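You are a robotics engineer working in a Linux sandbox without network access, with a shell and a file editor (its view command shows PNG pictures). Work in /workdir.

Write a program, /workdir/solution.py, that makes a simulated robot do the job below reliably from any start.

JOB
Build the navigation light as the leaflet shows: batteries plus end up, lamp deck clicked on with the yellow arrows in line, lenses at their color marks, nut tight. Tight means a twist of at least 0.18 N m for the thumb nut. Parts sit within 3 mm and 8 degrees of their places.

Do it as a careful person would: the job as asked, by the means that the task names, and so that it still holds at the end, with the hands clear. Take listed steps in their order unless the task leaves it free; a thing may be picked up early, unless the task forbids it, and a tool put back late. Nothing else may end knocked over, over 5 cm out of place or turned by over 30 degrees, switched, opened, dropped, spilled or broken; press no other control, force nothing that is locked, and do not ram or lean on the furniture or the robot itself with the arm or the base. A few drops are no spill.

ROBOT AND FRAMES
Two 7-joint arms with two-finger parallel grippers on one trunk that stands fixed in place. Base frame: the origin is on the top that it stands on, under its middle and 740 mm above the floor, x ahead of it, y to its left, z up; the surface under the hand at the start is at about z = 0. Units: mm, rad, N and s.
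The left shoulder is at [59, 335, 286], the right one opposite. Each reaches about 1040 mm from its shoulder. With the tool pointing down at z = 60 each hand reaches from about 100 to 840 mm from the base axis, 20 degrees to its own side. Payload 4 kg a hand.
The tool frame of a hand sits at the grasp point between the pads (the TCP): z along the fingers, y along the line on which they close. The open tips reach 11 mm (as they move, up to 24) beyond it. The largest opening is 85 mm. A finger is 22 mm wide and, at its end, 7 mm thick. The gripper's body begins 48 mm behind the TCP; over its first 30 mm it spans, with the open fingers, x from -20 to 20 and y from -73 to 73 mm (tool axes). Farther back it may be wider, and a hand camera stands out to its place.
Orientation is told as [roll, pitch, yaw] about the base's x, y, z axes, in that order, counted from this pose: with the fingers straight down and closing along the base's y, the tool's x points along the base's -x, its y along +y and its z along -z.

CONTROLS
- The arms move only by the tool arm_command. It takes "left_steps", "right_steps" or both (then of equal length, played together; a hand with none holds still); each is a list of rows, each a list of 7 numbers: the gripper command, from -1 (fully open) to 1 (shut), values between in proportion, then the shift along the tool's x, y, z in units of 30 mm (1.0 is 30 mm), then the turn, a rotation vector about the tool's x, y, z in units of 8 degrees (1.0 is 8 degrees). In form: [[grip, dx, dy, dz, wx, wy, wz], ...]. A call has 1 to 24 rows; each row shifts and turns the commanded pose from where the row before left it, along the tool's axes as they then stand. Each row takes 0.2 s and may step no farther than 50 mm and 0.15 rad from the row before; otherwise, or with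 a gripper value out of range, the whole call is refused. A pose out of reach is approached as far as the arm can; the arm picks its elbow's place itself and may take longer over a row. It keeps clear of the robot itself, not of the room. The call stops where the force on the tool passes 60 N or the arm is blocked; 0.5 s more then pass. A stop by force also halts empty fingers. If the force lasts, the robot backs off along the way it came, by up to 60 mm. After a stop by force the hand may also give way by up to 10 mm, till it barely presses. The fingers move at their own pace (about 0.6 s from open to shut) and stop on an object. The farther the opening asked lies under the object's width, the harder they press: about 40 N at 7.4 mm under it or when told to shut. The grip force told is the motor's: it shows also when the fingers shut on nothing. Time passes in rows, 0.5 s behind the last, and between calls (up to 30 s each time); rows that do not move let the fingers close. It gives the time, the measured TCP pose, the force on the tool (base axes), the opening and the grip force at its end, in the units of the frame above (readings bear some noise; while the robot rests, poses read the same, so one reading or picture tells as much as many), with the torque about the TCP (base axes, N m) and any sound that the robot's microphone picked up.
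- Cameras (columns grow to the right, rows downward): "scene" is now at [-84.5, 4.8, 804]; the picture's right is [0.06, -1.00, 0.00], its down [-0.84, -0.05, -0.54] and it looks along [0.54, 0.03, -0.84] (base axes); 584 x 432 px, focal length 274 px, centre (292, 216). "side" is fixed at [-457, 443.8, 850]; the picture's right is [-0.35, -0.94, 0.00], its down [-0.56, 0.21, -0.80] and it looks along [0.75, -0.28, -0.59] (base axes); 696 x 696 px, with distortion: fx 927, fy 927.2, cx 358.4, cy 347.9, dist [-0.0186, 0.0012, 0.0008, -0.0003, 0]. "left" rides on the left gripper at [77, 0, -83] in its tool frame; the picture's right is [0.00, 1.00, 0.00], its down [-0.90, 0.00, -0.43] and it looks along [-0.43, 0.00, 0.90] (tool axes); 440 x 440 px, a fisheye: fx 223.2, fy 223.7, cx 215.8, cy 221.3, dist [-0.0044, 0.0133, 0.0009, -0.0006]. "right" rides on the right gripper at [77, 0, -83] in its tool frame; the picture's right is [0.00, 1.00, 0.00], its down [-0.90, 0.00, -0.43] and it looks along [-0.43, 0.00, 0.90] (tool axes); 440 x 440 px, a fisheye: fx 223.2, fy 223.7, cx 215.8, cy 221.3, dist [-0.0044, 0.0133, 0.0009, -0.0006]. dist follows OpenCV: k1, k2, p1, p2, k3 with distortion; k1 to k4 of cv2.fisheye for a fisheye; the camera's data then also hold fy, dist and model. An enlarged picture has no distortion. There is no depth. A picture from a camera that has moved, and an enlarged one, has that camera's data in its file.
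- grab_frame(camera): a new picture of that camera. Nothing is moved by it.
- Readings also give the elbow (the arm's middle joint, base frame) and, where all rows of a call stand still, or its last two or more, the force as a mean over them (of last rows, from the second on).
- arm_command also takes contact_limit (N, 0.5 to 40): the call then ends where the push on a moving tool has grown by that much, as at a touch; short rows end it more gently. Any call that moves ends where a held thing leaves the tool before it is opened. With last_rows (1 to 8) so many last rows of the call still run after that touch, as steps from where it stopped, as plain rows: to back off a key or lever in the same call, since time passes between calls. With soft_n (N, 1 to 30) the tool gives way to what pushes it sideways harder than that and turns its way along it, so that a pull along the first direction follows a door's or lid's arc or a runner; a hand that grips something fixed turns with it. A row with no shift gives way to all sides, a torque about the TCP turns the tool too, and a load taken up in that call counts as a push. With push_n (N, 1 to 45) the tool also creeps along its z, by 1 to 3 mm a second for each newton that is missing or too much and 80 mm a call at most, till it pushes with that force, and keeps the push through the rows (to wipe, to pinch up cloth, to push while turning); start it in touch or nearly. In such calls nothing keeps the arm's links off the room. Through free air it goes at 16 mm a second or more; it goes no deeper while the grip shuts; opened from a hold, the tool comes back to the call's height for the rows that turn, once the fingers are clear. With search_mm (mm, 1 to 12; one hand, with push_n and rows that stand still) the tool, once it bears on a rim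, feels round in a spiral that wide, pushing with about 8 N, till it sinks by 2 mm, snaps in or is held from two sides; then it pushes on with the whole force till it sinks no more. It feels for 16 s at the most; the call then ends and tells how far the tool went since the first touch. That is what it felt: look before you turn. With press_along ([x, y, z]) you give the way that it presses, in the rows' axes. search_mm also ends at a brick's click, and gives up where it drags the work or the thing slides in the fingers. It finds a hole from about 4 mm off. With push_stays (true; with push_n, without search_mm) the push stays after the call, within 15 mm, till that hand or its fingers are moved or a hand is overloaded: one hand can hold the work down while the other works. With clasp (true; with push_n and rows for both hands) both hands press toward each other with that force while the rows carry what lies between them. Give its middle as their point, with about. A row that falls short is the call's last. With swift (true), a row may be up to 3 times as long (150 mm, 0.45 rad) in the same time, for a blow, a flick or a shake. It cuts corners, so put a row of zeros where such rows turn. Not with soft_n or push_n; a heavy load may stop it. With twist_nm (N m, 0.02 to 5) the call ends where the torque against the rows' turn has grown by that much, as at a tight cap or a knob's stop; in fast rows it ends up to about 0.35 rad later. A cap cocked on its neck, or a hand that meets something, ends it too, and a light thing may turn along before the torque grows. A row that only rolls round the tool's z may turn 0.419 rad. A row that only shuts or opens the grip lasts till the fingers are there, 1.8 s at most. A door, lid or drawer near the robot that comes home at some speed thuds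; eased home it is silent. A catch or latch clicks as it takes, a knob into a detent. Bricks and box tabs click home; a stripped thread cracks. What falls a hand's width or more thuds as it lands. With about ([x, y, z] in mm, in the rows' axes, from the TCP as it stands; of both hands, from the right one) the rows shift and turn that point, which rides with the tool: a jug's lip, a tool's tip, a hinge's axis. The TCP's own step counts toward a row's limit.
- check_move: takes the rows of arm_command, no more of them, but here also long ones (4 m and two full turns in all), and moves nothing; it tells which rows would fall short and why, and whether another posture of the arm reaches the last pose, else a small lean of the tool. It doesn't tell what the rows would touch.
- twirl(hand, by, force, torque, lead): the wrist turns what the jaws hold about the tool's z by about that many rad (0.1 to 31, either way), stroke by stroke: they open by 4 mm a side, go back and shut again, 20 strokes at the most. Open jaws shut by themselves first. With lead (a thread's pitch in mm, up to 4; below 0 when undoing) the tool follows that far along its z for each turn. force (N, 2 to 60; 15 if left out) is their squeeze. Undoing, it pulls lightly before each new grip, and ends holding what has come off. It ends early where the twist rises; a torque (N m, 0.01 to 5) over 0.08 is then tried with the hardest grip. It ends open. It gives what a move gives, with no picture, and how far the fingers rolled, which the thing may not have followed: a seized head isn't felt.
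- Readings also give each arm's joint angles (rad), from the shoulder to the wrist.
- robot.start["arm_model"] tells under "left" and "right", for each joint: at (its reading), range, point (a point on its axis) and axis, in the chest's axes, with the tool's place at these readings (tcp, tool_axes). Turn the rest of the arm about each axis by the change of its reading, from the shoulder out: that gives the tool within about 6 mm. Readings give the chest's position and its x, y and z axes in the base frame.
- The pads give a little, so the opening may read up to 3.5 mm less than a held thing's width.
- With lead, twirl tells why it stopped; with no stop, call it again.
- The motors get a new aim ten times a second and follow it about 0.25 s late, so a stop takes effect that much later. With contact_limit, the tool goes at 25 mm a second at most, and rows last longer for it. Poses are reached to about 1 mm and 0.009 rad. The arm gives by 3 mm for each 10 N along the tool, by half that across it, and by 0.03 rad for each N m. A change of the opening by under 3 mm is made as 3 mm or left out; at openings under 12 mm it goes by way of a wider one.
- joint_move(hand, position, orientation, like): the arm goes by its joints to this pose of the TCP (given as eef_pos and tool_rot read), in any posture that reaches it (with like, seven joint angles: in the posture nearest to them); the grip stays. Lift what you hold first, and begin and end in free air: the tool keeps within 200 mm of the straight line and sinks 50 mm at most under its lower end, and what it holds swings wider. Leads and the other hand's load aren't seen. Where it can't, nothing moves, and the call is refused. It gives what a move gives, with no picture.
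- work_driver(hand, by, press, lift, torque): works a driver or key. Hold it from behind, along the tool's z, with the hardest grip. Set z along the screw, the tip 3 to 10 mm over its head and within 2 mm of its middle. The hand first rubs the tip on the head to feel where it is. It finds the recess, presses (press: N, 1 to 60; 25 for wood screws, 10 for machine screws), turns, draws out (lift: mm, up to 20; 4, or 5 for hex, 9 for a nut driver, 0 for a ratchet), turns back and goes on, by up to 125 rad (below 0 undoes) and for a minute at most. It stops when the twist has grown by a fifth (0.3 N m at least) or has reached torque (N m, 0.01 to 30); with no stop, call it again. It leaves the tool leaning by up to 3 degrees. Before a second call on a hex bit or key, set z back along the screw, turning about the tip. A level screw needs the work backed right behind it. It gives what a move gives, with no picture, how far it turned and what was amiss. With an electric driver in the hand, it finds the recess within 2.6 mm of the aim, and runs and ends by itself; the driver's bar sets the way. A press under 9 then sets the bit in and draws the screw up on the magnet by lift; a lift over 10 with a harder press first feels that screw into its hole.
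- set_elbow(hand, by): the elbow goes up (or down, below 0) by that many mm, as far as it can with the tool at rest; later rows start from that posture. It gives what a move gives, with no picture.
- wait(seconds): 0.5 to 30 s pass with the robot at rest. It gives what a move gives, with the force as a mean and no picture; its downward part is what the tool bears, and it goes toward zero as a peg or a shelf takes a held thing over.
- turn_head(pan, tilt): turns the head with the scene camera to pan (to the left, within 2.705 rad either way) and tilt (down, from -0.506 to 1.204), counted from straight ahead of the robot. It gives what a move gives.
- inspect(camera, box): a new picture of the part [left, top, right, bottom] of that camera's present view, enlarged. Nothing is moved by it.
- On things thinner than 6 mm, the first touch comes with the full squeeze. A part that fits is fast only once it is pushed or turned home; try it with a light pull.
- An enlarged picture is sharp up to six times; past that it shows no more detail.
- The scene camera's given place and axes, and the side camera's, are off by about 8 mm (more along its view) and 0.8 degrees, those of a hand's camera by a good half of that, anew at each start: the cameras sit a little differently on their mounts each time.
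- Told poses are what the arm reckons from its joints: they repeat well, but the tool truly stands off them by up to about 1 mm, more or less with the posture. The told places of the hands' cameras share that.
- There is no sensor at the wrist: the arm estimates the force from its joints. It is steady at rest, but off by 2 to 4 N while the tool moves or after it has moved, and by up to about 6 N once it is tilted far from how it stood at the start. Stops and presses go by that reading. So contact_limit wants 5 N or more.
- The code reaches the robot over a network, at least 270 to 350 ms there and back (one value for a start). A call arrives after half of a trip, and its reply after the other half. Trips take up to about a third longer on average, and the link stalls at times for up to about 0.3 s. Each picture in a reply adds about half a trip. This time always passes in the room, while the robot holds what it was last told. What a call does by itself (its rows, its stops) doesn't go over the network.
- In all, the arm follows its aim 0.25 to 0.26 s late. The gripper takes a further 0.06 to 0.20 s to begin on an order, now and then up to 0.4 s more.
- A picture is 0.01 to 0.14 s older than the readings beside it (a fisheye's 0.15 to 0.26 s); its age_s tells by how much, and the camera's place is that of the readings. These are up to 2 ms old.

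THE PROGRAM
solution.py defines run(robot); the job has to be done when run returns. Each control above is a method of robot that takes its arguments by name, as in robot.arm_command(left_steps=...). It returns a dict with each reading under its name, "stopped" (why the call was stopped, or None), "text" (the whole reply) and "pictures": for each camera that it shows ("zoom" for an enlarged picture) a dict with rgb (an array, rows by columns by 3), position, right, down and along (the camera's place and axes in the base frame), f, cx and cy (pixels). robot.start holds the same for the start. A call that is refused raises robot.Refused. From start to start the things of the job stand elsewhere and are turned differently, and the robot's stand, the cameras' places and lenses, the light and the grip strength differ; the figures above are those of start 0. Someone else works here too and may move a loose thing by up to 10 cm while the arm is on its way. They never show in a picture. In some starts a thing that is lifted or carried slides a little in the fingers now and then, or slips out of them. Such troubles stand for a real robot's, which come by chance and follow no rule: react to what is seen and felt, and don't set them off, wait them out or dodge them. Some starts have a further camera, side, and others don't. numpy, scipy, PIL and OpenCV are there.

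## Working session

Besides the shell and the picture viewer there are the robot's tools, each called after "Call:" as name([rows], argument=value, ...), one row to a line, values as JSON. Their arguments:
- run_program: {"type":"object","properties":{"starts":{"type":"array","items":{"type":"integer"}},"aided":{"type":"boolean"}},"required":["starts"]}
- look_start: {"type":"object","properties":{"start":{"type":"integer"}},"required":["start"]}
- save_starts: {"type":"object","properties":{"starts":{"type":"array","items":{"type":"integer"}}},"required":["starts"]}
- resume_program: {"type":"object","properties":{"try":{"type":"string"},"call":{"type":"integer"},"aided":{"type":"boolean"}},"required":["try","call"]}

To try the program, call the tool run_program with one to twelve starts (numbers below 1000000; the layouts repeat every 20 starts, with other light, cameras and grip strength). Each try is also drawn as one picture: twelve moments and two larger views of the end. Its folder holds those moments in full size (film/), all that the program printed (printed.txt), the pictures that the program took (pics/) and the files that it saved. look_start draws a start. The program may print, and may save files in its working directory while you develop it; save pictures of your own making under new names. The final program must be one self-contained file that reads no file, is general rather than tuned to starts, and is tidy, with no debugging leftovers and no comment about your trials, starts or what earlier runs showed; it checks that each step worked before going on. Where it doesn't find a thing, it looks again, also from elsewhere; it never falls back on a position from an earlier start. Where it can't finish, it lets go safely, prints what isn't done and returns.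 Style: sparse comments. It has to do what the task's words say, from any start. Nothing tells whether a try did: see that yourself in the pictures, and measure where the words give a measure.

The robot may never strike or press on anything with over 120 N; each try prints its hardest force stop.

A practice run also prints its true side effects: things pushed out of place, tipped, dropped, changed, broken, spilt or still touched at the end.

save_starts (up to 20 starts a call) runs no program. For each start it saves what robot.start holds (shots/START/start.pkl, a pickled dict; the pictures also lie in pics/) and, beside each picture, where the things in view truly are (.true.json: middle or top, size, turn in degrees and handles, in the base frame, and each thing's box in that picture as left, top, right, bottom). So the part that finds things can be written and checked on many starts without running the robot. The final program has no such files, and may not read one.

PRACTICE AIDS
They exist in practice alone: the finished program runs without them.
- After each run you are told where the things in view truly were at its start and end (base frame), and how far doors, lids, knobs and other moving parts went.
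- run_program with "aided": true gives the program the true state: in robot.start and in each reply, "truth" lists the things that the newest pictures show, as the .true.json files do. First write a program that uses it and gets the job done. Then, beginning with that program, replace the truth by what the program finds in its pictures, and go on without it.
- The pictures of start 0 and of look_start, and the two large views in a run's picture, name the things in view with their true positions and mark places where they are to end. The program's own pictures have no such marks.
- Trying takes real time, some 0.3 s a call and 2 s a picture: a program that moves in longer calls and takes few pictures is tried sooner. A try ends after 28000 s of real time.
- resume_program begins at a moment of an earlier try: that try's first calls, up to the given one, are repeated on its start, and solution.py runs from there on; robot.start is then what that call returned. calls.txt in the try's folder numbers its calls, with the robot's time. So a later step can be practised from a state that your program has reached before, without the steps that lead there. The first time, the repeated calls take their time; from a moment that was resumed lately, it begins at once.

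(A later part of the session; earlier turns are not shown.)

```bash
cd /workdir; wc -l src/*; cat src/a_base.py src/b_arm.py src/c_shape.py
```

```text
   81 src/a_base.py
  132 src/b_arm.py
  189 src/c_shape.py
  316 src/d_vision.py
  259 src/e_rig.py
  217 src/f_bench.py
  355 src/g_hands.py
  349 src/h_job.py
 1898 total
"""Builds the navigation light: batteries, seal ring, lamp deck, lamp ring, lenses, lid, thumb nut.

Lengths are in mm and angles in rad. Poses are 4 x 4 matrices in the base frame.
"""
import warnings

import cv2
import numpy as np
from scipy.optimize import least_squares
from scipy.spatial.transform import Rotation

HANDS = ("left", "right")
OTHER = {"left": "right", "right": "left"}
COLOURS = ("table", "dark", "white", "red", "green", "blue", "yellow", "orange", "wood", "steel", "mirror", "led", "hand", "grey", "cell")
DEG = np.pi / 180
UP = np.array([0.0, 0.0, 1.0])


class Setback(Exception):
    """A step did not work; it may be tried again."""


class Refusal(Setback):
    """The robot would not carry out a call."""


class Missing(Setback):
    """A part was looked for everywhere, in vain."""


def shift(x=0.0, y=0.0, z=0.0):
    pose = np.eye(4)
    pose[:3, 3] = x, y, z
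    return pose


def turn(x=0.0, y=0.0, z=0.0):
    pose = np.eye(4)
    pose[:3, :3] = Rotation.from_rotvec([x, y, z]).as_matrix()
    return pose


def inverse(pose):
    return np.linalg.inv(pose)


def apply(pose, points):
    return np.asarray(points, float) @ pose[:3, :3].T + pose[:3, 3]


def unit(v):
    return v / np.maximum(np.linalg.norm(v, axis=-1, keepdims=True), 1e-9)


def wrap(angle):
    return (angle + np.pi) % (2 * np.pi) - np.pi


def heading(v):
    return np.arctan2(v[1], v[0])


def tilt(pose):
    return np.arccos(np.clip(pose[2, 2], -1, 1))


def difference(a, b):
    """Distance and angle between two poses."""
    return np.linalg.norm(a[:3, 3] - b[:3, 3]), Rotation.from_matrix(a[:3, :3].T @ b[:3, :3]).magnitude()


def circle(count):
    return np.arange(count) * 2 * np.pi / count


def polar(radius, angle):
    return radius * np.stack([np.cos(angle), np.sin(angle)], -1)


DOWN = turn(y=np.pi)


# ---------------------------------------------------------------- arms and free space

def tip_reach(opening):
    """How far the fingertips stand beyond the TCP at this opening."""
    sine = 0.649 - (85 - opening) / 114.3
    return min(24.0, 11 + 57.15 * (np.sqrt(1 - sine ** 2) - 0.761))


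def hand_balls(opening):
    """The hand as balls (x, y, z, radius) in the tool frame."""
    tip, half = tip_reach(opening), opening / 2
    balls = [(0, 0, z, 39) for z in (-115, -155, -195, -235, -275)] + [(81, 0, -90, 20), (-52, 0, -93, 22)]
    for side in (-1, 1):
        knuckle, link = np.array([half + 14, tip - 47]), np.array([49 + opening / 10, -58])
        balls += [(62, 25 * side, -143, 24), (0, 18 * side, -69, 21), (0, side * link[0], link[1], 16),
                  (0, side * knuckle[0], knuckle[1], 14),
                  (0, side * (knuckle[0] + link[0]) / 2, (knuckle[1] + link[1]) / 2, 15)]
        balls += [(x, side * (half + 3.3), tip - 3.5, 3.5) for x in (-7, 0, 7)]
        balls += [(x, side * (half + 6.5), tip - z, 6.5) for x in (-4.5, 4.5) for z in (13, 23, 33)]
    return np.array(balls, float)


def trunk_balls():
    foot = [(0, 0, 25, 52), (0, 0, 65, 45), (50, 0, 100, 30), (10, 0, 100, 34), (-55, 0, 100, 38)]
    pole = [(-160 * s, 0, 100 + 650 * s, 27) for s in np.linspace(0.05, 1, 17)]
    return np.array(foot + pole + [(-130, 0, 800, 85)], float)


class Arm:
    """Kinematics of one arm, for many postures at once."""

    def __init__(self, model, chest):
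        self.at = np.array(model["at"])
        self.low, self.high = np.array(model["range"]).T
        self.points = np.array(model["point"]) + chest
        self.axes = unit(np.array(model["axis"]))
        self.tool = shift(*(np.array(model["tcp"]) + chest))
        self.tool[:3, :3] = Rotation.from_matrix(np.array(model["tool_axes"]).T).as_matrix()
        self.column = np.array([(*self.points[0, :2], z, 50) for z in (30, 100, 170, 230)])

    def chain(self, q):
        """Joint points, joint axes and tool pose."""
        rot, pos = np.tile(np.eye(3), (len(q), 1, 1)), np.zeros((len(q), 3))
        points, axes = [], []
        for i, (point, axis) in enumerate(zip(self.points, self.axes)):
            points.append(rot @ point + pos)
            axes.append(rot @ axis)
            cross = np.cross(np.eye(3), axis)
            angle = (q[:, i] - self.at[i])[:, None, None]
            rot = rot @ (np.eye(3) + np.sin(angle) * cross + (1 - np.cos(angle)) * (cross @ cross))
            pos = points[-1] - rot @ point
        tool = np.tile(np.eye(4), (len(q), 1, 1))
        tool[:, :3, :3], tool[:, :3, 3] = rot, pos
        return np.stack(points, 1), np.stack(axes, 1), tool @ self.tool

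    def seed(self, poses, swivel):
        wrist = poses[:, :3, 3] - 310 * poses[:, :3, 2] - self.points[1]
        q = np.tile([0, 0.4, 0, 1.7, 0, 1.0, 0], (len(poses), 1))
        q[:, 2] = swivel
        q[:, 0] = np.arctan2(wrist[:, 1], wrist[:, 0]) * self.axes[0, 2] + 0.8 * q[:, 2]
        axes = np.swapaxes(self.chain(q)[2][:, :3, :3], 1, 2) @ poses[:, :3, :3]
        roll = np.arctan2(axes[:, 1, 0] - axes[:, 0, 1], axes[:, 0, 0] + axes[:, 1, 1])
        q[:, 6] = roll * np.sign(self.axes[6] @ self.tool[:3, 2])
        return q

    def solve(self, poses, seeds):
        """Postures for these poses, with the third joint as seeded, and their distance from the joints' ends."""
        q, error = seeds.copy(), np.ones(len(seeds))
        for _ in range(30):
            busy = error > 2e-4
            if not busy.any():
                break
            points, axes, tool = self.chain(q[busy])
            spin = Rotation.from_matrix(poses[busy, :3, :3] @ np.swapaxes(tool[:, :3, :3], 1, 2)).as_rotvec()
            miss = np.c_[(poses[busy, :3, 3] - tool[:, :3, 3]) / 300, spin]
            error[busy] = np.linalg.norm(miss, axis=1)
            jacobian = np.concatenate([np.cross(axes, tool[:, None, :3, 3] - points) / 300, axes], 2)
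            jacobian[:, 2] = 0
            normal = np.swapaxes(jacobian, 1, 2) @ jacobian + 1e-3 * np.eye(6)
            step = (jacobian @ np.linalg.solve(normal, miss[..., None]))[..., 0]
            q[busy] += step / np.maximum(1, np.abs(step).max(1, keepdims=True) / 0.5)
        q = wrap(q)
        slack = np.minimum(q - self.low, self.high - q)
        slack[:, 3] = np.minimum(slack[:, 3], q[:, 3] - 0.25)
        return q, np.where(error < 2e-3, slack.min(1), -1)

    def balls(self, q, hand):
        """Ball centres and radii: eight for the shoulder and upper arm, then the rest, the hand last."""
        points, axes, tool = self.chain(q)
        shoulder, elbow, wrist = points[:, 1], points[:, 3], points[:, 5]
        links = [(shoulder + s * axes[:, 1], 52) for s in (-28, 28)]
        links += [(shoulder + s * (elbow - shoulder), 48) for s in np.linspace(0.15, 0.85, 6)]
        links += [(elbow + s * axes[:, 3], 52) for s in (-28, 28)]
        links += [(elbow + s * (wrist - elbow), 43) for s in (0.2, 0.4, 0.6, 0.8)]
        links += [(wrist + s * axes[:, 5], 42) for s in (-20, 20)]
        in_hand = np.einsum("nij,mj->nmi", tool[:, :3, :3], hand[:, :3]) + tool[:, None, :3, 3]
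        centres = np.concatenate([np.stack([c for c, _ in links], 1), in_hand], 1)
        return centres, np.r_[[r for _, r in links], hand[:, 3]]


def ball_gap(centres, radii, others, other_radii):
    apart = np.linalg.norm(centres[:, :, None] - others[..., None, :, :], axis=3)
    return (apart - radii[:, None] - other_radii).min((1, 2))


class Room:
    """What the arms have to keep clear of, apart from the parts."""

    def __init__(self):
        self.low = np.array([-130.0, -445.0])
        self.high = np.array([620.0, 445.0])
        self.leaflet = None
        self.trunk = trunk_balls()

    def admit(self, place):
        """The table goes on for a good hand's width round every part."""
        self.low = np.minimum(self.low, place[:2] - 115)
        self.high = np.maximum(self.high, place[:2] + 115)

    def gap(self, centres, radii):
        border = np.minimum(centres[..., :2] - self.low, self.high - centres[..., :2])
        border[..., 0] += np.maximum(centres[..., 2] - 400, 0)
        gap = border.min(2) + 15
        if self.leaflet is None:
            gap = np.minimum(gap, np.hypot(np.maximum(280 - centres[..., 0], 0), np.maximum(centres[..., 2] - 270, 0)))
        else:
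            x, y, z = np.moveaxis(apply(inverse(self.leaflet), centres), 2, 0)
            across = np.maximum.reduce([0.892 * x + 0.453 * z, z - 265, -195 - x])
            gap = np.minimum(gap, np.hypot(np.maximum(across, 0), np.maximum(np.abs(y) - 210, 0)))
        return (gap - radii).min(1)



# ---------------------------------------------------------------- shapes

def chord(eye, rays, x, y, radius):
    """Where rays enter and leave an upright cylinder."""
    offset = eye[:2] - (x, y)
    square = np.maximum((rays[:, :2] ** 2).sum(1), 1e-12)
    middle = -(rays[:, :2] @ offset) / square
    spread = middle ** 2 - (offset @ offset - radius ** 2) / square
    half = np.where(spread > 0, np.sqrt(np.abs(spread)), -1.0)
    return middle - half, middle + half


class Solid:
    """A flat figure drawn out along z: a convex polygon, or a disc or sector with round bores."""

    def __init__(self, colour, low, high, radius=0.0, bore=0.0, at=(0, 0), span=0.0, corners=(), holes=()):
        self.colour, self.low, self.high = COLOURS.index(colour), low, high
        self.radius, self.at, self.span = radius, np.array(at, float), span or np.pi
        self.bores = list(holes) + ([(*at, bore)] if bore else [])
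        self.planes = [(UP, high), (-UP, -low)]
        self.corners = np.array(corners, float).reshape(-1, 2)
        sides = list(zip(self.corners, np.roll(self.corners, -1, 0)))
        if span:
            ends = polar(1, np.array([-span, span]))
            sides = [(bore * ends[0], radius * ends[0]), (radius * ends[1], bore * ends[1])]
            self.corners = np.vstack(sides)
        points, tangents = [], []
        for a, b in sides:
            normal = np.array([b[1] - a[1], a[0] - b[0], 0])
            self.planes.append((normal, normal[:2] @ a))
            points.append(a + spaced(np.linalg.norm(b - a))[:, None] * (b - a))
            tangents.append(np.tile(unit(b - a), (len(points[-1]), 1)))
        for x, y, r in self.bores + ([(*at, radius)] if radius else []):
            angles = (2 * spaced(2 * self.span * r + 15) - 1) * self.span
            points.append(polar(r, angles) + (x, y))
            tangents.append(polar(1, angles + np.pi / 2))
        self.loop = np.c_[np.vstack(points), np.vstack(tangents)]
        self.hull = np.vstack([np.insert(self.loop[:, :2], 2, z, axis=1) for z in (low, high)])
        self.mark = high - low < 0.3

    def depth(self, eye, rays):
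        near, far = np.zeros(len(rays)), np.full(len(rays), np.inf)
        for normal, offset in self.planes:
            slope = rays @ normal + 1e-12
            crossing = (offset - eye @ normal) / slope
            near = np.where(slope < 0, np.maximum(near, crossing), near)
            far = np.where(slope > 0, np.minimum(far, crossing), far)
        if self.radius:
            enter, leave = chord(eye, rays, *self.at, self.radius)
            near, far = np.maximum(near, enter), np.minimum(far, leave)
        for bore in self.bores:
            enter, leave = chord(eye, rays, *bore)
            near = np.where((near > enter) & (near < leave), leave, near)
        return np.where(near < far, near, np.inf)

    def edges(self, eye):
        """Rows of a point and its tangent, on the rims and on the outline as seen from eye."""
        levels = (self.high, self.low) if self.high - self.low > 1 else (self.high,)
        rows = [np.insert(self.loop, [2, 4], [z, 0], axis=1) for z in levels]
        posts, toward = list(self.corners), eye[:2] - self.at
        if 0 < self.radius < np.linalg.norm(toward):
            angles = heading(toward) + np.array([-1, 1]) * np.arccos(self.radius / np.linalg.norm(toward))
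            posts += list(self.at + polar(self.radius, angles[np.abs(wrap(angles)) <= self.span]))
        if self.high - self.low > 3:
            rows += [[(*post, z, 0, 0, 1) for z in self.low + spaced(self.high - self.low) * (self.high - self.low)]
                     for post in posts]
        return np.vstack(rows)


class Placed:
    """A solid at a pose within a larger shape."""

    def __init__(self, solid, pose):
        self.solid, self.pose, self.back = solid, pose, inverse(pose)
        self.colour, self.mark, self.hull = solid.colour, solid.mark, apply(pose, solid.hull)

    def depth(self, eye, rays):
        return self.solid.depth(apply(self.back, eye), rays @ self.pose[:3, :3])

    def edges(self, eye):
        rows = self.solid.edges(apply(self.back, eye))
        return np.c_[apply(self.pose, rows[:, :3]), rows[:, 3:] @ self.pose[:3, :3].T]


def spaced(length):
    count = int(length / 2.5) + 1
    return (np.arange(count) + 0.5) / count


def box(x0, x1, y0, y1):
    return [(x0, y0), (x1, y0), (x1, y1), (x0, y1)]


def cast(bodies, eye, rays):
    """Depth and colour of what each ray meets first, among bodies of (solids, pose)."""
    nearest, colour = np.full(len(rays), np.inf), np.zeros(len(rays), int)
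    for solids, pose in bodies:
        local_eye, local_rays = (eye - pose[:3, 3]) @ pose[:3, :3], rays @ pose[:3, :3]
        for solid in solids:
            depth = solid.depth(local_eye, local_rays)
            colour[depth < nearest] = solid.colour
            nearest = np.minimum(nearest, depth)
    return nearest, colour


def finger_solids(opening):
    tip, half = tip_reach(opening), opening / 2
    solids = [Solid("hand", -130, -46, corners=box(-21, 21, -66, 66))]
    for side in (-1, 1):
        for width, inner, outer, low, high in ((11.6, -0.2, 7.6, tip - 39, tip + 0.6), (10.6, 5, 13.5, tip - 48, tip - 5.5),
                                               (20, 1, 34, -60, tip - 41)):
            solids.append(Solid("hand", low, high, corners=box(-width, width, *sorted(side * (half + np.array([inner, outer]))))))
    return solids


def ring(radius, levels, count, size, span=0.0):
    angles = np.linspace(-span, span, count) if span else circle(count)
    return [(*polar(radius, angle), z, size) for z in levels for angle in angles]


class Shape:
    """A kind of part, with z along its axis. Its rests are the poses in which it stays on the table."""

    def __init__(self, name, solids, balls, key, area, pitches, turns=1, count=1, ease=1.0, pieces=()):
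        self.name, self.solids, self.key, self.area = name, solids, key, area
        self.turns, self.count, self.ease, self.pieces = turns, count, ease, pieces
        self.balls = np.array(balls, float)
        self.hull = np.vstack([solid.hull for solid in solids])
        self.centre = (self.hull.min(0) + self.hull.max(0)) / 2
        self.size = np.linalg.norm(self.hull - self.centre, axis=1).max()
        self.rests = [self.resting(turn(y=pitch * DEG)) for pitch in pitches]

    def shown(self, pose):
        """Its solids; without the painted marks when it lies on its side, where its roll isn't known."""
        return [solid for solid in self.solids if pose[2, 2] > 0.5 or not solid.mark]

    def resting(self, pose):
        """The pose moved so that the part's middle is over the origin and the part is on the table."""
        lowest = apply(pose, self.hull)[:, 2].min() if pose[2, 2] < 1 else 0
        return shift(*-apply(pose, self.centre)[:2], -lowest) @ pose

    def upturned(self, pose):
        return pose @ shift(z=2 * self.centre[2]) @ turn(x=np.pi)

    def placed_balls(self, pose):
        return np.c_[apply(pose, self.balls[:, :3]), self.balls[:, 3]]

    def joined(self, pieces):
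        """This shape with further shapes on it, given with their poses."""
        solids = self.solids + [Placed(solid, pose) for shape, pose in pieces for solid in shape.solids]
        balls = np.vstack([self.balls] + [shape.placed_balls(pose) for shape, pose in pieces])
        return Shape(self.name, solids, balls, self.key, (1500, 15000), [0], self.turns, pieces=[shape for shape, _ in pieces])


def lens_shape(colour, span):
    return Shape(colour + " lens", [Solid(colour, 0, 35.8, 27.6, 24.45, span=span)], ring(26, (6, 18, 30), 5, 7, span - 0.15),
                 colour, (70, 2600), (0, 90, -90), turns=24, ease=0.9 if colour == "white" else 1.1)


HOLES = polar(13.8, circle(4) + np.pi / 4)
BASE = Shape("base", [Solid("dark", 0.5, 10, 49.9), Solid("dark", 15.8, 24.2, 30.5),
                      Solid("dark", 24.2, 44, 25.1, holes=[(*hole, 7.5) for hole in HOLES]),
                      Solid("yellow", 12.7, 12.9, corners=[(34.3, -7.2), (47.2, 0), (34.3, 7.2)])],
             ring(40, [3], 12, 12) + ring(15, [33], 6, 13), "dark", (2600, 13000), [0], turns=36)
BATTERY = Shape("battery", [Solid("blue", 0, 33.1, 7), Solid("yellow", 33.1, 47.5, 7), Solid("steel", 47.5, 48.5, 6.9),
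                            Solid("steel", 49.1, 50, 2.5)],
                ring(0, (6, 19, 31, 44), 1, 8), "cell", (50, 1100), (0, 90), count=4, ease=1.2)
SEAL = Shape("seal ring", [Solid("orange", 0, 8, 30.45, 25.6)], ring(28, [4], 16, 6), "orange", (250, 2400), [0])
DECK = Shape("lamp deck", [Solid("dark", 0, 41.7, 30.4, 26.3), Solid("dark", 41.7, 48, 31.5, 28.4),
                           Solid("dark", 42, 42.9, 28), Solid("mirror", 48.7, 49.6, 22.2),
                           Solid("steel", 49.6, 78, 4.5), Solid("steel", 78, 104, 3),
                           Solid("yellow", 49.6, 49.8, corners=[(9, -7.2), (22.4, 0), (9, 7.2)]),
                           Solid("red", 49.6, 49.8, 4.2, at=polar(16, 0.982)),
                           Solid("green", 49.6, 49.8, 4.2, at=polar(16, -0.982))],
             ring(20, (11, 37), 8, 14) + ring(0, (58, 71, 84, 97), 1, 7), "dark", (1200, 5500), (0, 88.5), turns=24)
LAMP = Shape("lamp ring", [Solid("led", 0.5, 19.7, 9, 4.9)], ring(0, [10], 1, 13), "led", (90, 750), (0, 90), ease=0.85)
LENSES = [lens_shape("white", 64.1 * DEG), lens_shape("green", 52.6 * DEG), lens_shape("red", 52.6 * DEG)]
LID = Shape("lid", [Solid("dark", 0, 5.5, 31.6), Solid("dark", 7.6, 16.4, 11.05, 3.5)],
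            ring(23, [4], 8, 11) + ring(0, [8], 1, 13), "dark", (1300, 4800), (0, 180))
NUT = Shape("thumb nut", [Solid("yellow", 5.1, 13.5, 12.8), Solid("yellow", 3.7, 15, 12, 3.3), Solid("yellow", 0, 3.7, 7.4, 3.3)],
            ring(0, [8], 1, 15), "yellow", (200, 1000), (0, 180, 90))
BLOCK = Shape("cell block", [Solid("wood", 0, 18, corners=box(-80, 80, -22, 22), holes=[(x, 0, 7.5) for x in (-57, -19, 19, 57)])],
              [(x, y, 7, 15) for x in np.linspace(-69, 69, 7) for y in (-11, 11)], "wood", (2500, 12000), [0], turns=24)
LEAFLET = [Solid("white", -210, 210, corners=[(0, 0), (-135, 265), (-193, 0)])]
TRUNK = [Solid("hand", 0, 60, 48), Solid("hand", 60, 120, corners=box(-80, 70, -26, 26)),
         Solid("hand", 0, 330, 45, at=(60, 335)), Solid("hand", 0, 330, 45, at=(60, -335))]
SHAPES = [BLOCK, BASE, DECK, LID, SEAL, *LENSES, BATTERY, NUT, LAMP]
```

```bash
cd /workdir; cat src/d_vision.py
```

```text
# ---------------------------------------------------------------- seeing

ON_TABLE = np.array([30, 30, 0.02, 1e-4, 1e-4, 0.5])
MOUNT_SPREAD = np.array([5, 5, 5, 0.012, 0.012, 0.012])


def camera_pose(frame):
    pose = shift(*frame["position"])
    pose[:3, :3] = Rotation.from_matrix(np.array([frame["right"], frame["down"], frame["along"]]).T).as_matrix()
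    return pose


def ramp(value, start, end):
    return np.clip((value - start) / (end - start), 0, 1)


def chroma(rgb):
    """Red and blue against green, and their blend that is the same in sun and shade."""
    logs = np.log(cv2.GaussianBlur(rgb.astype(np.float32), (0, 0), 0.9) + 3)
    red, blue = logs[..., 0] - logs[..., 1], logs[..., 2] - logs[..., 1]
    return red, blue, 0.5 * red + 0.85 * blue


def table_tint(rgb):
    """The chroma of the green table top, which shows the camera's colour cast."""
    red, blue, blend = chroma(rgb)
    lit = (rgb[..., 1] > 45) & (rgb[..., 1] < 235)
    counts, bins = np.histogram(blend[lit], 60, (-0.3, 0.06))
    counts = np.convolve(counts, np.hanning(9), "same")
    peaks = np.flatnonzero((counts >= np.roll(counts, 1)) & (counts >= np.roll(counts, -1)) & (counts >= 0.3 * counts.max()))
    table = lit & (np.abs(blend - bins[peaks[0]]) < 0.025)
    return np.median(red[table]), np.median(blue[table])


class View:
    """A pinhole picture, with the share that each colour has in each pixel."""

    def __init__(self, frame, mount, tint, bodies=()):
        self.told, self.mount, self.bodies = camera_pose(frame), mount, list(bodies)
        self.f, self.middle = frame["f"], np.array([frame["cx"], frame["cy"]]) - 0.5
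        self.rgb = frame["rgb"]  # dbg
        r, g, b = np.moveaxis(cv2.GaussianBlur(frame["rgb"].astype(np.float32), (0, 0), 0.8), 2, 0)
        self.size = np.array(g.shape[::-1])
        self.features = np.dstack([(r + 2 * g + b) / 4, 1.5 * (r - g), 1.5 * (b - g)])
        red, blue, _ = chroma(frame["rgb"])
        red, blue = red - tint[0], blue - tint[1]
        blend, hue, depth = 0.5 * red + 0.85 * blue, np.arctan2(blue, red) / DEG, np.hypot(red, blue)

        def band(low, high, least):
            return ramp(hue, low - 3, low + 3) * ramp(hue, high + 3, high - 3) * ramp(depth, 0.75 * least, 1.25 * least)

        share = {"red": band(-18, 16, 0.4), "orange": band(-50, -20, 0.58), "yellow": band(-105, -55, 0.3),
                 "green": band(-172, -132, 0.3), "blue": band(122, 168, 0.22),
                 "wood": band(-56, -24, 0.25) * ramp(depth, 0.75, 0.55)}
        pale = 1 - np.clip(sum(share.values()), 0, 1)
        grey = pale * np.maximum(ramp(blend, 0.035, 0.07), ramp(g, 22, 14)) * ramp(depth, 0.4, 0.3)
        table = pale * (1 - grey) * ramp(blend, -0.14, -0.08) * ramp(depth, 0.35, 0.25)
        around = [cv2.blur(image, (91, 91)) for image in (table * g + 0.02 * np.median(g), table + 0.02)]
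        light = g * around[1] / np.maximum(around[0], 1e-3)
        share.update(table=table, grey=grey, steel=grey, hand=grey, mirror=grey + table, dark=grey * ramp(light, 1.5, 1.1),
                     white=grey * ramp(light, 0.5, 0.85))
        share["led"] = np.minimum(grey + share["yellow"] + share["wood"] + pale * ramp(red, 0.06, 0.12) * ramp(light, 1.05, 1.25), 1)
        share["blue"] = share["blue"] + grey * ramp(hue, 70, 105) * ramp(depth, 0.08, 0.14)
        share["cell"] = share["blue"] + share["yellow"]
        self.share = np.array([share[colour] for colour in COLOURS], np.float32)

    @property
    def pose(self):
        return self.told @ self.mount

    def project(self, points):
        local = apply(inverse(self.pose), points)
        return self.f * local[..., :2] / np.maximum(local[..., 2:], 1) + self.middle

    def rays(self, pixels):
        return unit(np.insert((pixels - self.middle) / self.f, 2, 1, axis=-1) @ self.pose[:3, :3].T)

    def ground(self, pixel, height):
        ray = self.rays(np.array(pixel, float))
        return self.pose[:3, 3] + ray * (height - self.pose[2, 3]) / min(ray[2], -0.05)

    def scale(self, point):
        """Pixels per mm at this point."""
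        return self.f / max(apply(inverse(self.pose), point)[2], 1)

    def shows(self, pixels, margin=1):
        return np.all((pixels >= margin) & (pixels < self.size - 1 - margin), axis=-1)

    def colour(self, colours, pixels):
        u, v = np.moveaxis(np.clip(np.rint(pixels), 0, self.size - 1).astype(int), -1, 0)
        return self.share[colours, v, u]

    def cover(self, shape, pose, others=()):
        """A grid of pixels over a part, with the colour that it gives each (0 beside it, -1 where it is hidden)."""
        hull = self.project(apply(pose, shape.hull))
        stride = max(np.sqrt(np.prod(np.ptp(hull, axis=0))) / 28, 1)
        low, high = np.maximum(hull.min(0) - 4 * stride, -stride), np.minimum(hull.max(0) + 4 * stride, self.size)
        pixels = np.dstack(np.meshgrid(*[np.arange(a, max(a + 1, b), stride) for a, b in zip(low, high)]))
        eye, rays = self.pose[:3, 3], self.rays(pixels.reshape(-1, 2))
        depth, colours = cast([(shape.shown(pose), pose)], eye, rays)
        limit = np.minimum(depth, np.linalg.norm(apply(pose, shape.centre) - eye))
        colours[cast(self.bodies + list(others), eye, rays)[0] < limit - 0.3] = -1
        return pixels, colours.reshape(pixels.shape[:2])

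    def likeness(self, pixels, colours, moves=np.zeros(2)):
        """How well a cover, moved by so many pixels, matches the picture: its own colours, and the table's round it."""
        colours = np.where(self.shows(pixels), colours, -1)
        inside = colours > 0
        halo = (cv2.dilate(inside.astype(np.uint8), np.ones((7, 7), np.uint8)) > 0) & (colours == 0)
        weights = np.bincount(colours[inside])[colours[inside]] ** -0.5
        own = self.colour(colours[inside], pixels[inside] + moves[..., None, :]) @ weights / max(weights.sum(), 4)
        return own, self.colour(0, pixels[halo] + moves[..., None, :]).sum(-1) / max(halo.sum(), 10)

    def nearby(self, shape, pose, reach, others=()):
        """The pose, shifted over the table by up to reach to where the part matches the picture best."""
        middle = apply(pose, shape.centre)
        shifts = np.insert(np.mgrid[-12:13, -12:13].reshape(2, -1).T, 2, 0, axis=1) * reach / 12
        inside, halo = self.likeness(*self.cover(shape, pose, others), self.project(middle + shifts) - self.project(middle))
        return shift(*shifts[np.argmax(inside * (0.3 + 0.7 * halo))]) @ pose

    def marks(self, shape, pose, others=()):
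        """How much of the painted marks is seen in their places, less how much is missed there."""
        eye, total = self.pose[:3, 3], 0.0
        for mark in (solid for solid in shape.shown(pose) if solid.mark):
            points = apply(pose, (mark.hull[::2] + mark.hull.mean(0)) / 2)
            pixels = self.project(points)
            depth = cast([(shape.solids, pose)] + self.bodies + list(others), eye, unit(points - eye))[0]
            seen = self.shows(pixels) & (depth > np.linalg.norm(points - eye, axis=1) - 1)
            total += (seen * (2 * self.colour(mark.colour, pixels) - 1)).mean()
        return total

    def edges(self, solids, pose, others, reach):
        """Model edge points, their normals in the picture, and how far and how clearly an edge is seen beside each."""
        eye = self.pose[:3, 3]
        rows = np.vstack([solid.edges(apply(inverse(pose), eye)) for solid in solids])
        points = apply(pose, rows[:, :3])
        pixels = self.project(points)
        along = self.project(points + 0.1 * rows[:, 3:] @ pose[:3, :3].T) - pixels
        normals = unit(along)[:, ::-1] * (1, -1)
        scale = self.scale(points.mean(0))
        probes = self.rays(pixels + np.array([0, -2.0, 2.0])[:, None, None] * normals).reshape(-1, 3)
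        own, own_colour = cast([(solids, pose)], eye, probes)
        rest, rest_colour = cast(self.bodies + list(others), eye, probes)
        distance = np.linalg.norm(points - eye, axis=1)
        seen = self.shows(pixels, 3) & (own.reshape(3, -1)[0] > distance - 0.5) & (rest.reshape(3, -1).min(0) > distance - 1)
        _, before, after = np.where(own < rest, own_colour, rest_colour).reshape(3, -1)[:, seen, None]
        points, pixels, normals = points[seen], pixels[seen], normals[seen]
        length = np.minimum(np.linalg.norm(along[seen], axis=1) / (0.07 * scale), 1)
        if len(points) == 0:
            return points, normals, length, length, length
        reach = np.clip(reach * scale, 1.5, 45)
        steps = np.arange(-int(2 * reach) - 2, int(2 * reach) + 3) / 2
        path = pixels[:, None] + steps[:, None] * normals[:, None]
        profile = sum(cv2.remap(self.features, (path + side * normals[:, None, ::-1] * (1, -1)).astype(np.float32), None,
                                cv2.INTER_LINEAR, borderMode=cv2.BORDER_REPLICATE) for side in (-1.5, 0, 1.5)) / 3
        slope = np.linalg.norm(profile[:, 2:] - profile[:, :-2], axis=2)
        path, steps, aside = path[:, 2:-2], steps[2:-2], 2.2 * normals[:, None]
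        change = (self.colour(before, path - aside) - self.colour(before, path + aside)
                  + self.colour(after, path + aside) - self.colour(after, path - aside))
        greys = [COLOURS.index(colour) for colour in ("dark", "steel", "mirror", "hand")]
        plain = (before == after) | (np.isin(before, greys) & np.isin(after, greys))
        inner = 0.5 * np.maximum(self.colour(before, path - aside) * self.colour(after, path + aside), 0.2)
        peak = (slope[:, 1:-1] >= slope[:, :-2]) & (slope[:, 1:-1] >= slope[:, 2:])
        strength = peak * np.where(plain, inner, 0.1 + 0.9 * ramp(change, 0.1, 0.9)) * slope[:, 1:-1] / (slope[:, 1:-1] + 5)
        row, best = np.arange(len(points)), np.argmax(strength * np.exp(-0.5 * (steps / reach) ** 2), axis=1)
        low, mid, high = (slope[row, best + k] for k in range(3))
        offset = steps[best] + 0.25 * np.clip((low - high) / np.minimum(low - 2 * mid + high, -1e-3), -1, 1)
        return points, normals, offset, strength[row, best] * length, np.where(plain[:, 0], 0.4, 0.8) * length


def twist(vector):
    return shift(*vector[:3]) @ turn(*vector[3:])


def fit(solids, pose, views, spread=ON_TABLE, reach=4.0, others=(), frame=None, mount_spread=None):
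    """Moves a part onto its edges in the views; gives the pose and the share of the edges that are found there.

    It may shift and turn along the axes of frame, by about spread. With mount_spread the views' camera is set right too.
    """
    frame = shift(*pose[:3, 3]) if frame is None else frame
    start, mount, moves = inverse(frame) @ pose, views[0].mount, np.zeros(12)
    prior = np.diag(np.r_[spread, np.full(6, 1e-6) if mount_spread is None else mount_spread] ** -2.0)
    quality = 0.0
    for reach in [r for r in (12, 8, 5.5, 4, 2.7, 1.8, 1.2, 0.8, 0.6) if r <= reach]:
        rows, misses, weights, found, wanted = [], [], [], 0.0, 1e-6
        for view in views:
            points, normals, offsets, strengths, ideal = view.edges(solids, pose, others, reach)
            seen = apply(inverse(view.pose), points)
            pull = np.c_[normals, -(normals * seen[:, :2]).sum(1) / seen[:, 2]]
            on_part = pull @ view.pose[:3, :3].T @ frame[:3, :3]
            arms = apply(inverse(frame), points) - moves[:3]
            rows.append(np.c_[on_part, np.cross(arms, on_part), -pull, -np.cross(seen, pull)])
            misses.append(offsets * seen[:, 2] / view.f)
            blur = 0.25 + 0.6 * seen[:, 2] / view.f
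            weights.append(strengths / blur ** 2 / 4)
            found += (strengths * (np.abs(misses[-1]) < 1.3 * blur)).sum()
            wanted += ideal.sum()
        rows, misses, weights = np.vstack(rows), np.concatenate(misses), np.concatenate(weights)
        step, quality = np.zeros(12), found / wanted
        for _ in range(4):
            trust = weights / (1 + ((misses - rows @ step) / (0.3 * reach)) ** 2)
            step = np.linalg.solve(rows.T @ (trust[:, None] * rows) + prior, rows.T @ (trust * misses) - prior @ moves)
        moves += step
        pose = frame @ twist(moves[:6]) @ start
        if mount_spread is not None:
            for view in views:
                view.mount = mount @ twist(moves[6:])
    return pose, quality


def rough_mount(views, points):
    """The camera's mount with which the points, one as seen in each view, fall together; and their common place."""
    def misses(guess):
        mount, point = twist(guess[2:] * MOUNT_SPREAD), np.r_[guess[:2], points[0][2]]
        aims = [unit(apply(inverse(view.told @ mount), point)) - unit(apply(inverse(view.pose), seen))
                for view, seen in zip(views, points)]
        return np.r_[150 * np.concatenate(aims), guess[2:]]

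    guess = least_squares(misses, np.r_[points[0][:2], np.zeros(6)]).x
    return twist(guess[2:] * MOUNT_SPREAD), guess[:2]


def patches(view, shape):
    """Pixels at which a part of this shape may have its middle."""
    if shape.key == "dark":
        mask = cv2.medianBlur((view.share[0] < 0.5).astype(np.uint8), 5)
        _, labels, stats, _ = cv2.connectedComponentsWithStats(1 - mask)
        mask[stats[labels, 4] < 2000] = 1
        room = cv2.GaussianBlur(cv2.distanceTransform(mask, cv2.DIST_L2, 5), (0, 0), 2)
        grey = cv2.dilate(cv2.blur(view.share[COLOURS.index("grey")], (25, 25)), np.ones((25, 25))) > 0.3
        middles = np.argwhere((room >= cv2.dilate(room, np.ones((15, 15)))) & (room > 8) & grey)[:, ::-1]
        areas = np.pi * room[middles[:, 1], middles[:, 0]] ** 2
    else:
        mask = (view.share[COLOURS.index(shape.key)] > 0.5).astype(np.uint8)
        mask = cv2.medianBlur(cv2.morphologyEx(mask, cv2.MORPH_CLOSE, np.ones((5, 5))), 3)
        _, _, stats, middles = cv2.connectedComponentsWithStats(mask)
        middles, areas = middles[1:], stats[1:, 4]
    kept = []
    for middle, area in zip(middles[areas > 15], areas[areas > 15]):
        place, eye = view.ground(middle, 15), view.pose[:3, 3]
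        if shape.area[0] < area / view.scale(place) ** 2 < shape.area[1] and np.hypot(*place[:2]) < 1100:
            if cast(view.bodies, eye, view.rays(middle)[None])[0] > np.linalg.norm(place - eye):
                kept.append(middle)
    return kept[:12]


def rate(view, shape, pose, quality, others=()):
    """A score up to 1 for a fitted part, from its colours, the table round it and its edges."""
    inside, halo = view.likeness(*view.cover(shape, pose, others))
    return shape.ease * inside * (0.3 + 0.7 * halo) * np.interp(quality, (0, 0.6, 1), (0.2, 0.92, 1.1))


def detect(view, shape, anyhow=False, others=()):
    """Parts of a shape on the table, as (score, pose). With anyhow, also those that do not stand as they should."""
    found = []
    rests = shape.rests if anyhow or shape is DECK else shape.rests[:1]
    keys = [COLOURS.index(colour) for colour in ("blue", "yellow")] if shape is BATTERY else range(1, len(COLOURS))
    steps = 6 if shape.pieces else 2
    nearby = np.mgrid[-steps:steps + 1, -steps:steps + 1].reshape(2, -1).T * min(0.12 * shape.size, 5)
    for middle in patches(view, shape):
        guesses = []
        for rest in rests:
            height = apply(rest, shape.centre)[2]
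            for yaw in circle(shape.turns if abs(rest[2, 2]) > 0.9 else 24):
                pose = shift(*view.ground(middle, height)[:2]) @ turn(z=yaw) @ rest
                pixels, colours = view.cover(shape, pose, others)
                weights = np.isin(colours, keys).astype(np.uint8)
                if weights.any():
                    if shape.key == "dark":
                        weights = cv2.distanceTransform(np.pad(weights, 1), cv2.DIST_L2, 5)[1:-1, 1:-1] ** 4
                    moves = middle - np.tensordot(weights / weights.sum(), pixels) + nearby * view.scale(pose[:3, 3])
                    inside, halo = view.likeness(pixels, colours, moves)
                    scores = inside * (0.3 + 0.7 * halo)
                    move = view.ground(middle + moves[np.argmax(scores)], height) - view.ground(middle, height)
                    guesses.append((scores.max(), shift(*move) @ pose))
        best = (0, None)
        for likeness, pose in sorted(guesses, key=lambda guess: -guess[0])[:4]:
            if likeness > 0.3 and best[0] < 0.85:
                pose, quality = fit(shape.shown(pose), pose, [view], reach=5.5, others=others, frame=shift(*apply(pose, shape.centre)))
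                if view.shows(view.project(apply(pose, shape.hull))).mean() > 0.75:
                    usual = 1 if tilt(pose) < 0.3 or shape is DECK else 0.9
                    best = max(best, (usual * rate(view, shape, pose, quality, others), pose), key=lambda guess: guess[0])
        if best[0] > 0.3:
            found.append(best)
    return found


def find_leaflet(view):
    """The leaflet's pose, from its three darkest drawings, its blank paper and the table before it; or None."""
    def face(places):
        return np.array([(-0.453 * up, across, 0.892 * up) for across, up in places])

    drawings = [face([(y + dy, up + du) for dy, du in polar(r, circle(6))])
                for y, up, r in ((101, 47, 23), (-101, 35, 15), (-152, 225, 20))]
    paper = face([(y, up) for y in (-195, -150, -50, 0, 45, 160, 195) for up in (12, 45, 78)] + [(130, 285), (195, 285)])
    table = np.array([(12, y, 0) for y in np.linspace(-200, 200, 9)] + [(-12, -225, 0), (-12, 225, 0)])
    grey = view.share[COLOURS.index("grey")]
    light = view.features[..., 0] / np.maximum(cv2.blur(view.features[..., 0], (25, 25)), 1)

    def score(pose):
        def at(image, points):
            u, v = np.clip(np.rint(view.project(apply(pose, points))), 0, view.size - 1).astype(int).T
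            return image[v, u]
        dark = np.prod([ramp(at(light, points), 0.95, 0.6).mean() + 0.1 for points in drawings]) ** (1 / 3)
        return dark * (at(grey, paper) * ramp(at(light, paper), 0.8, 1)).mean() * at(view.share[0], table).mean()

    _, _, stats, middles = cv2.connectedComponentsWithStats(((light < 0.7) & (grey > 0.5)).astype(np.uint8))
    discs = [view.ground(middle, 42) for middle, area in zip(middles, stats[:, 4]) if 40 < area < 1500]
    poses = [shift(*disc[:2]) @ turn(z=yaw) @ shift(21, -101) for disc in discs if np.hypot(*disc[:2]) < 1100 for yaw in circle(72)]
    pose = max(poses, key=score, default=np.eye(4))
    for step in (8, 4, 2):
        pose = max((pose @ shift(x, y) @ turn(z=yaw / 300) for x in (0, -step, step) for y in (0, -step, step)
                    for yaw in (0, -step, step)), key=score)
    return pose if score(pose) > 0.4 else None
```

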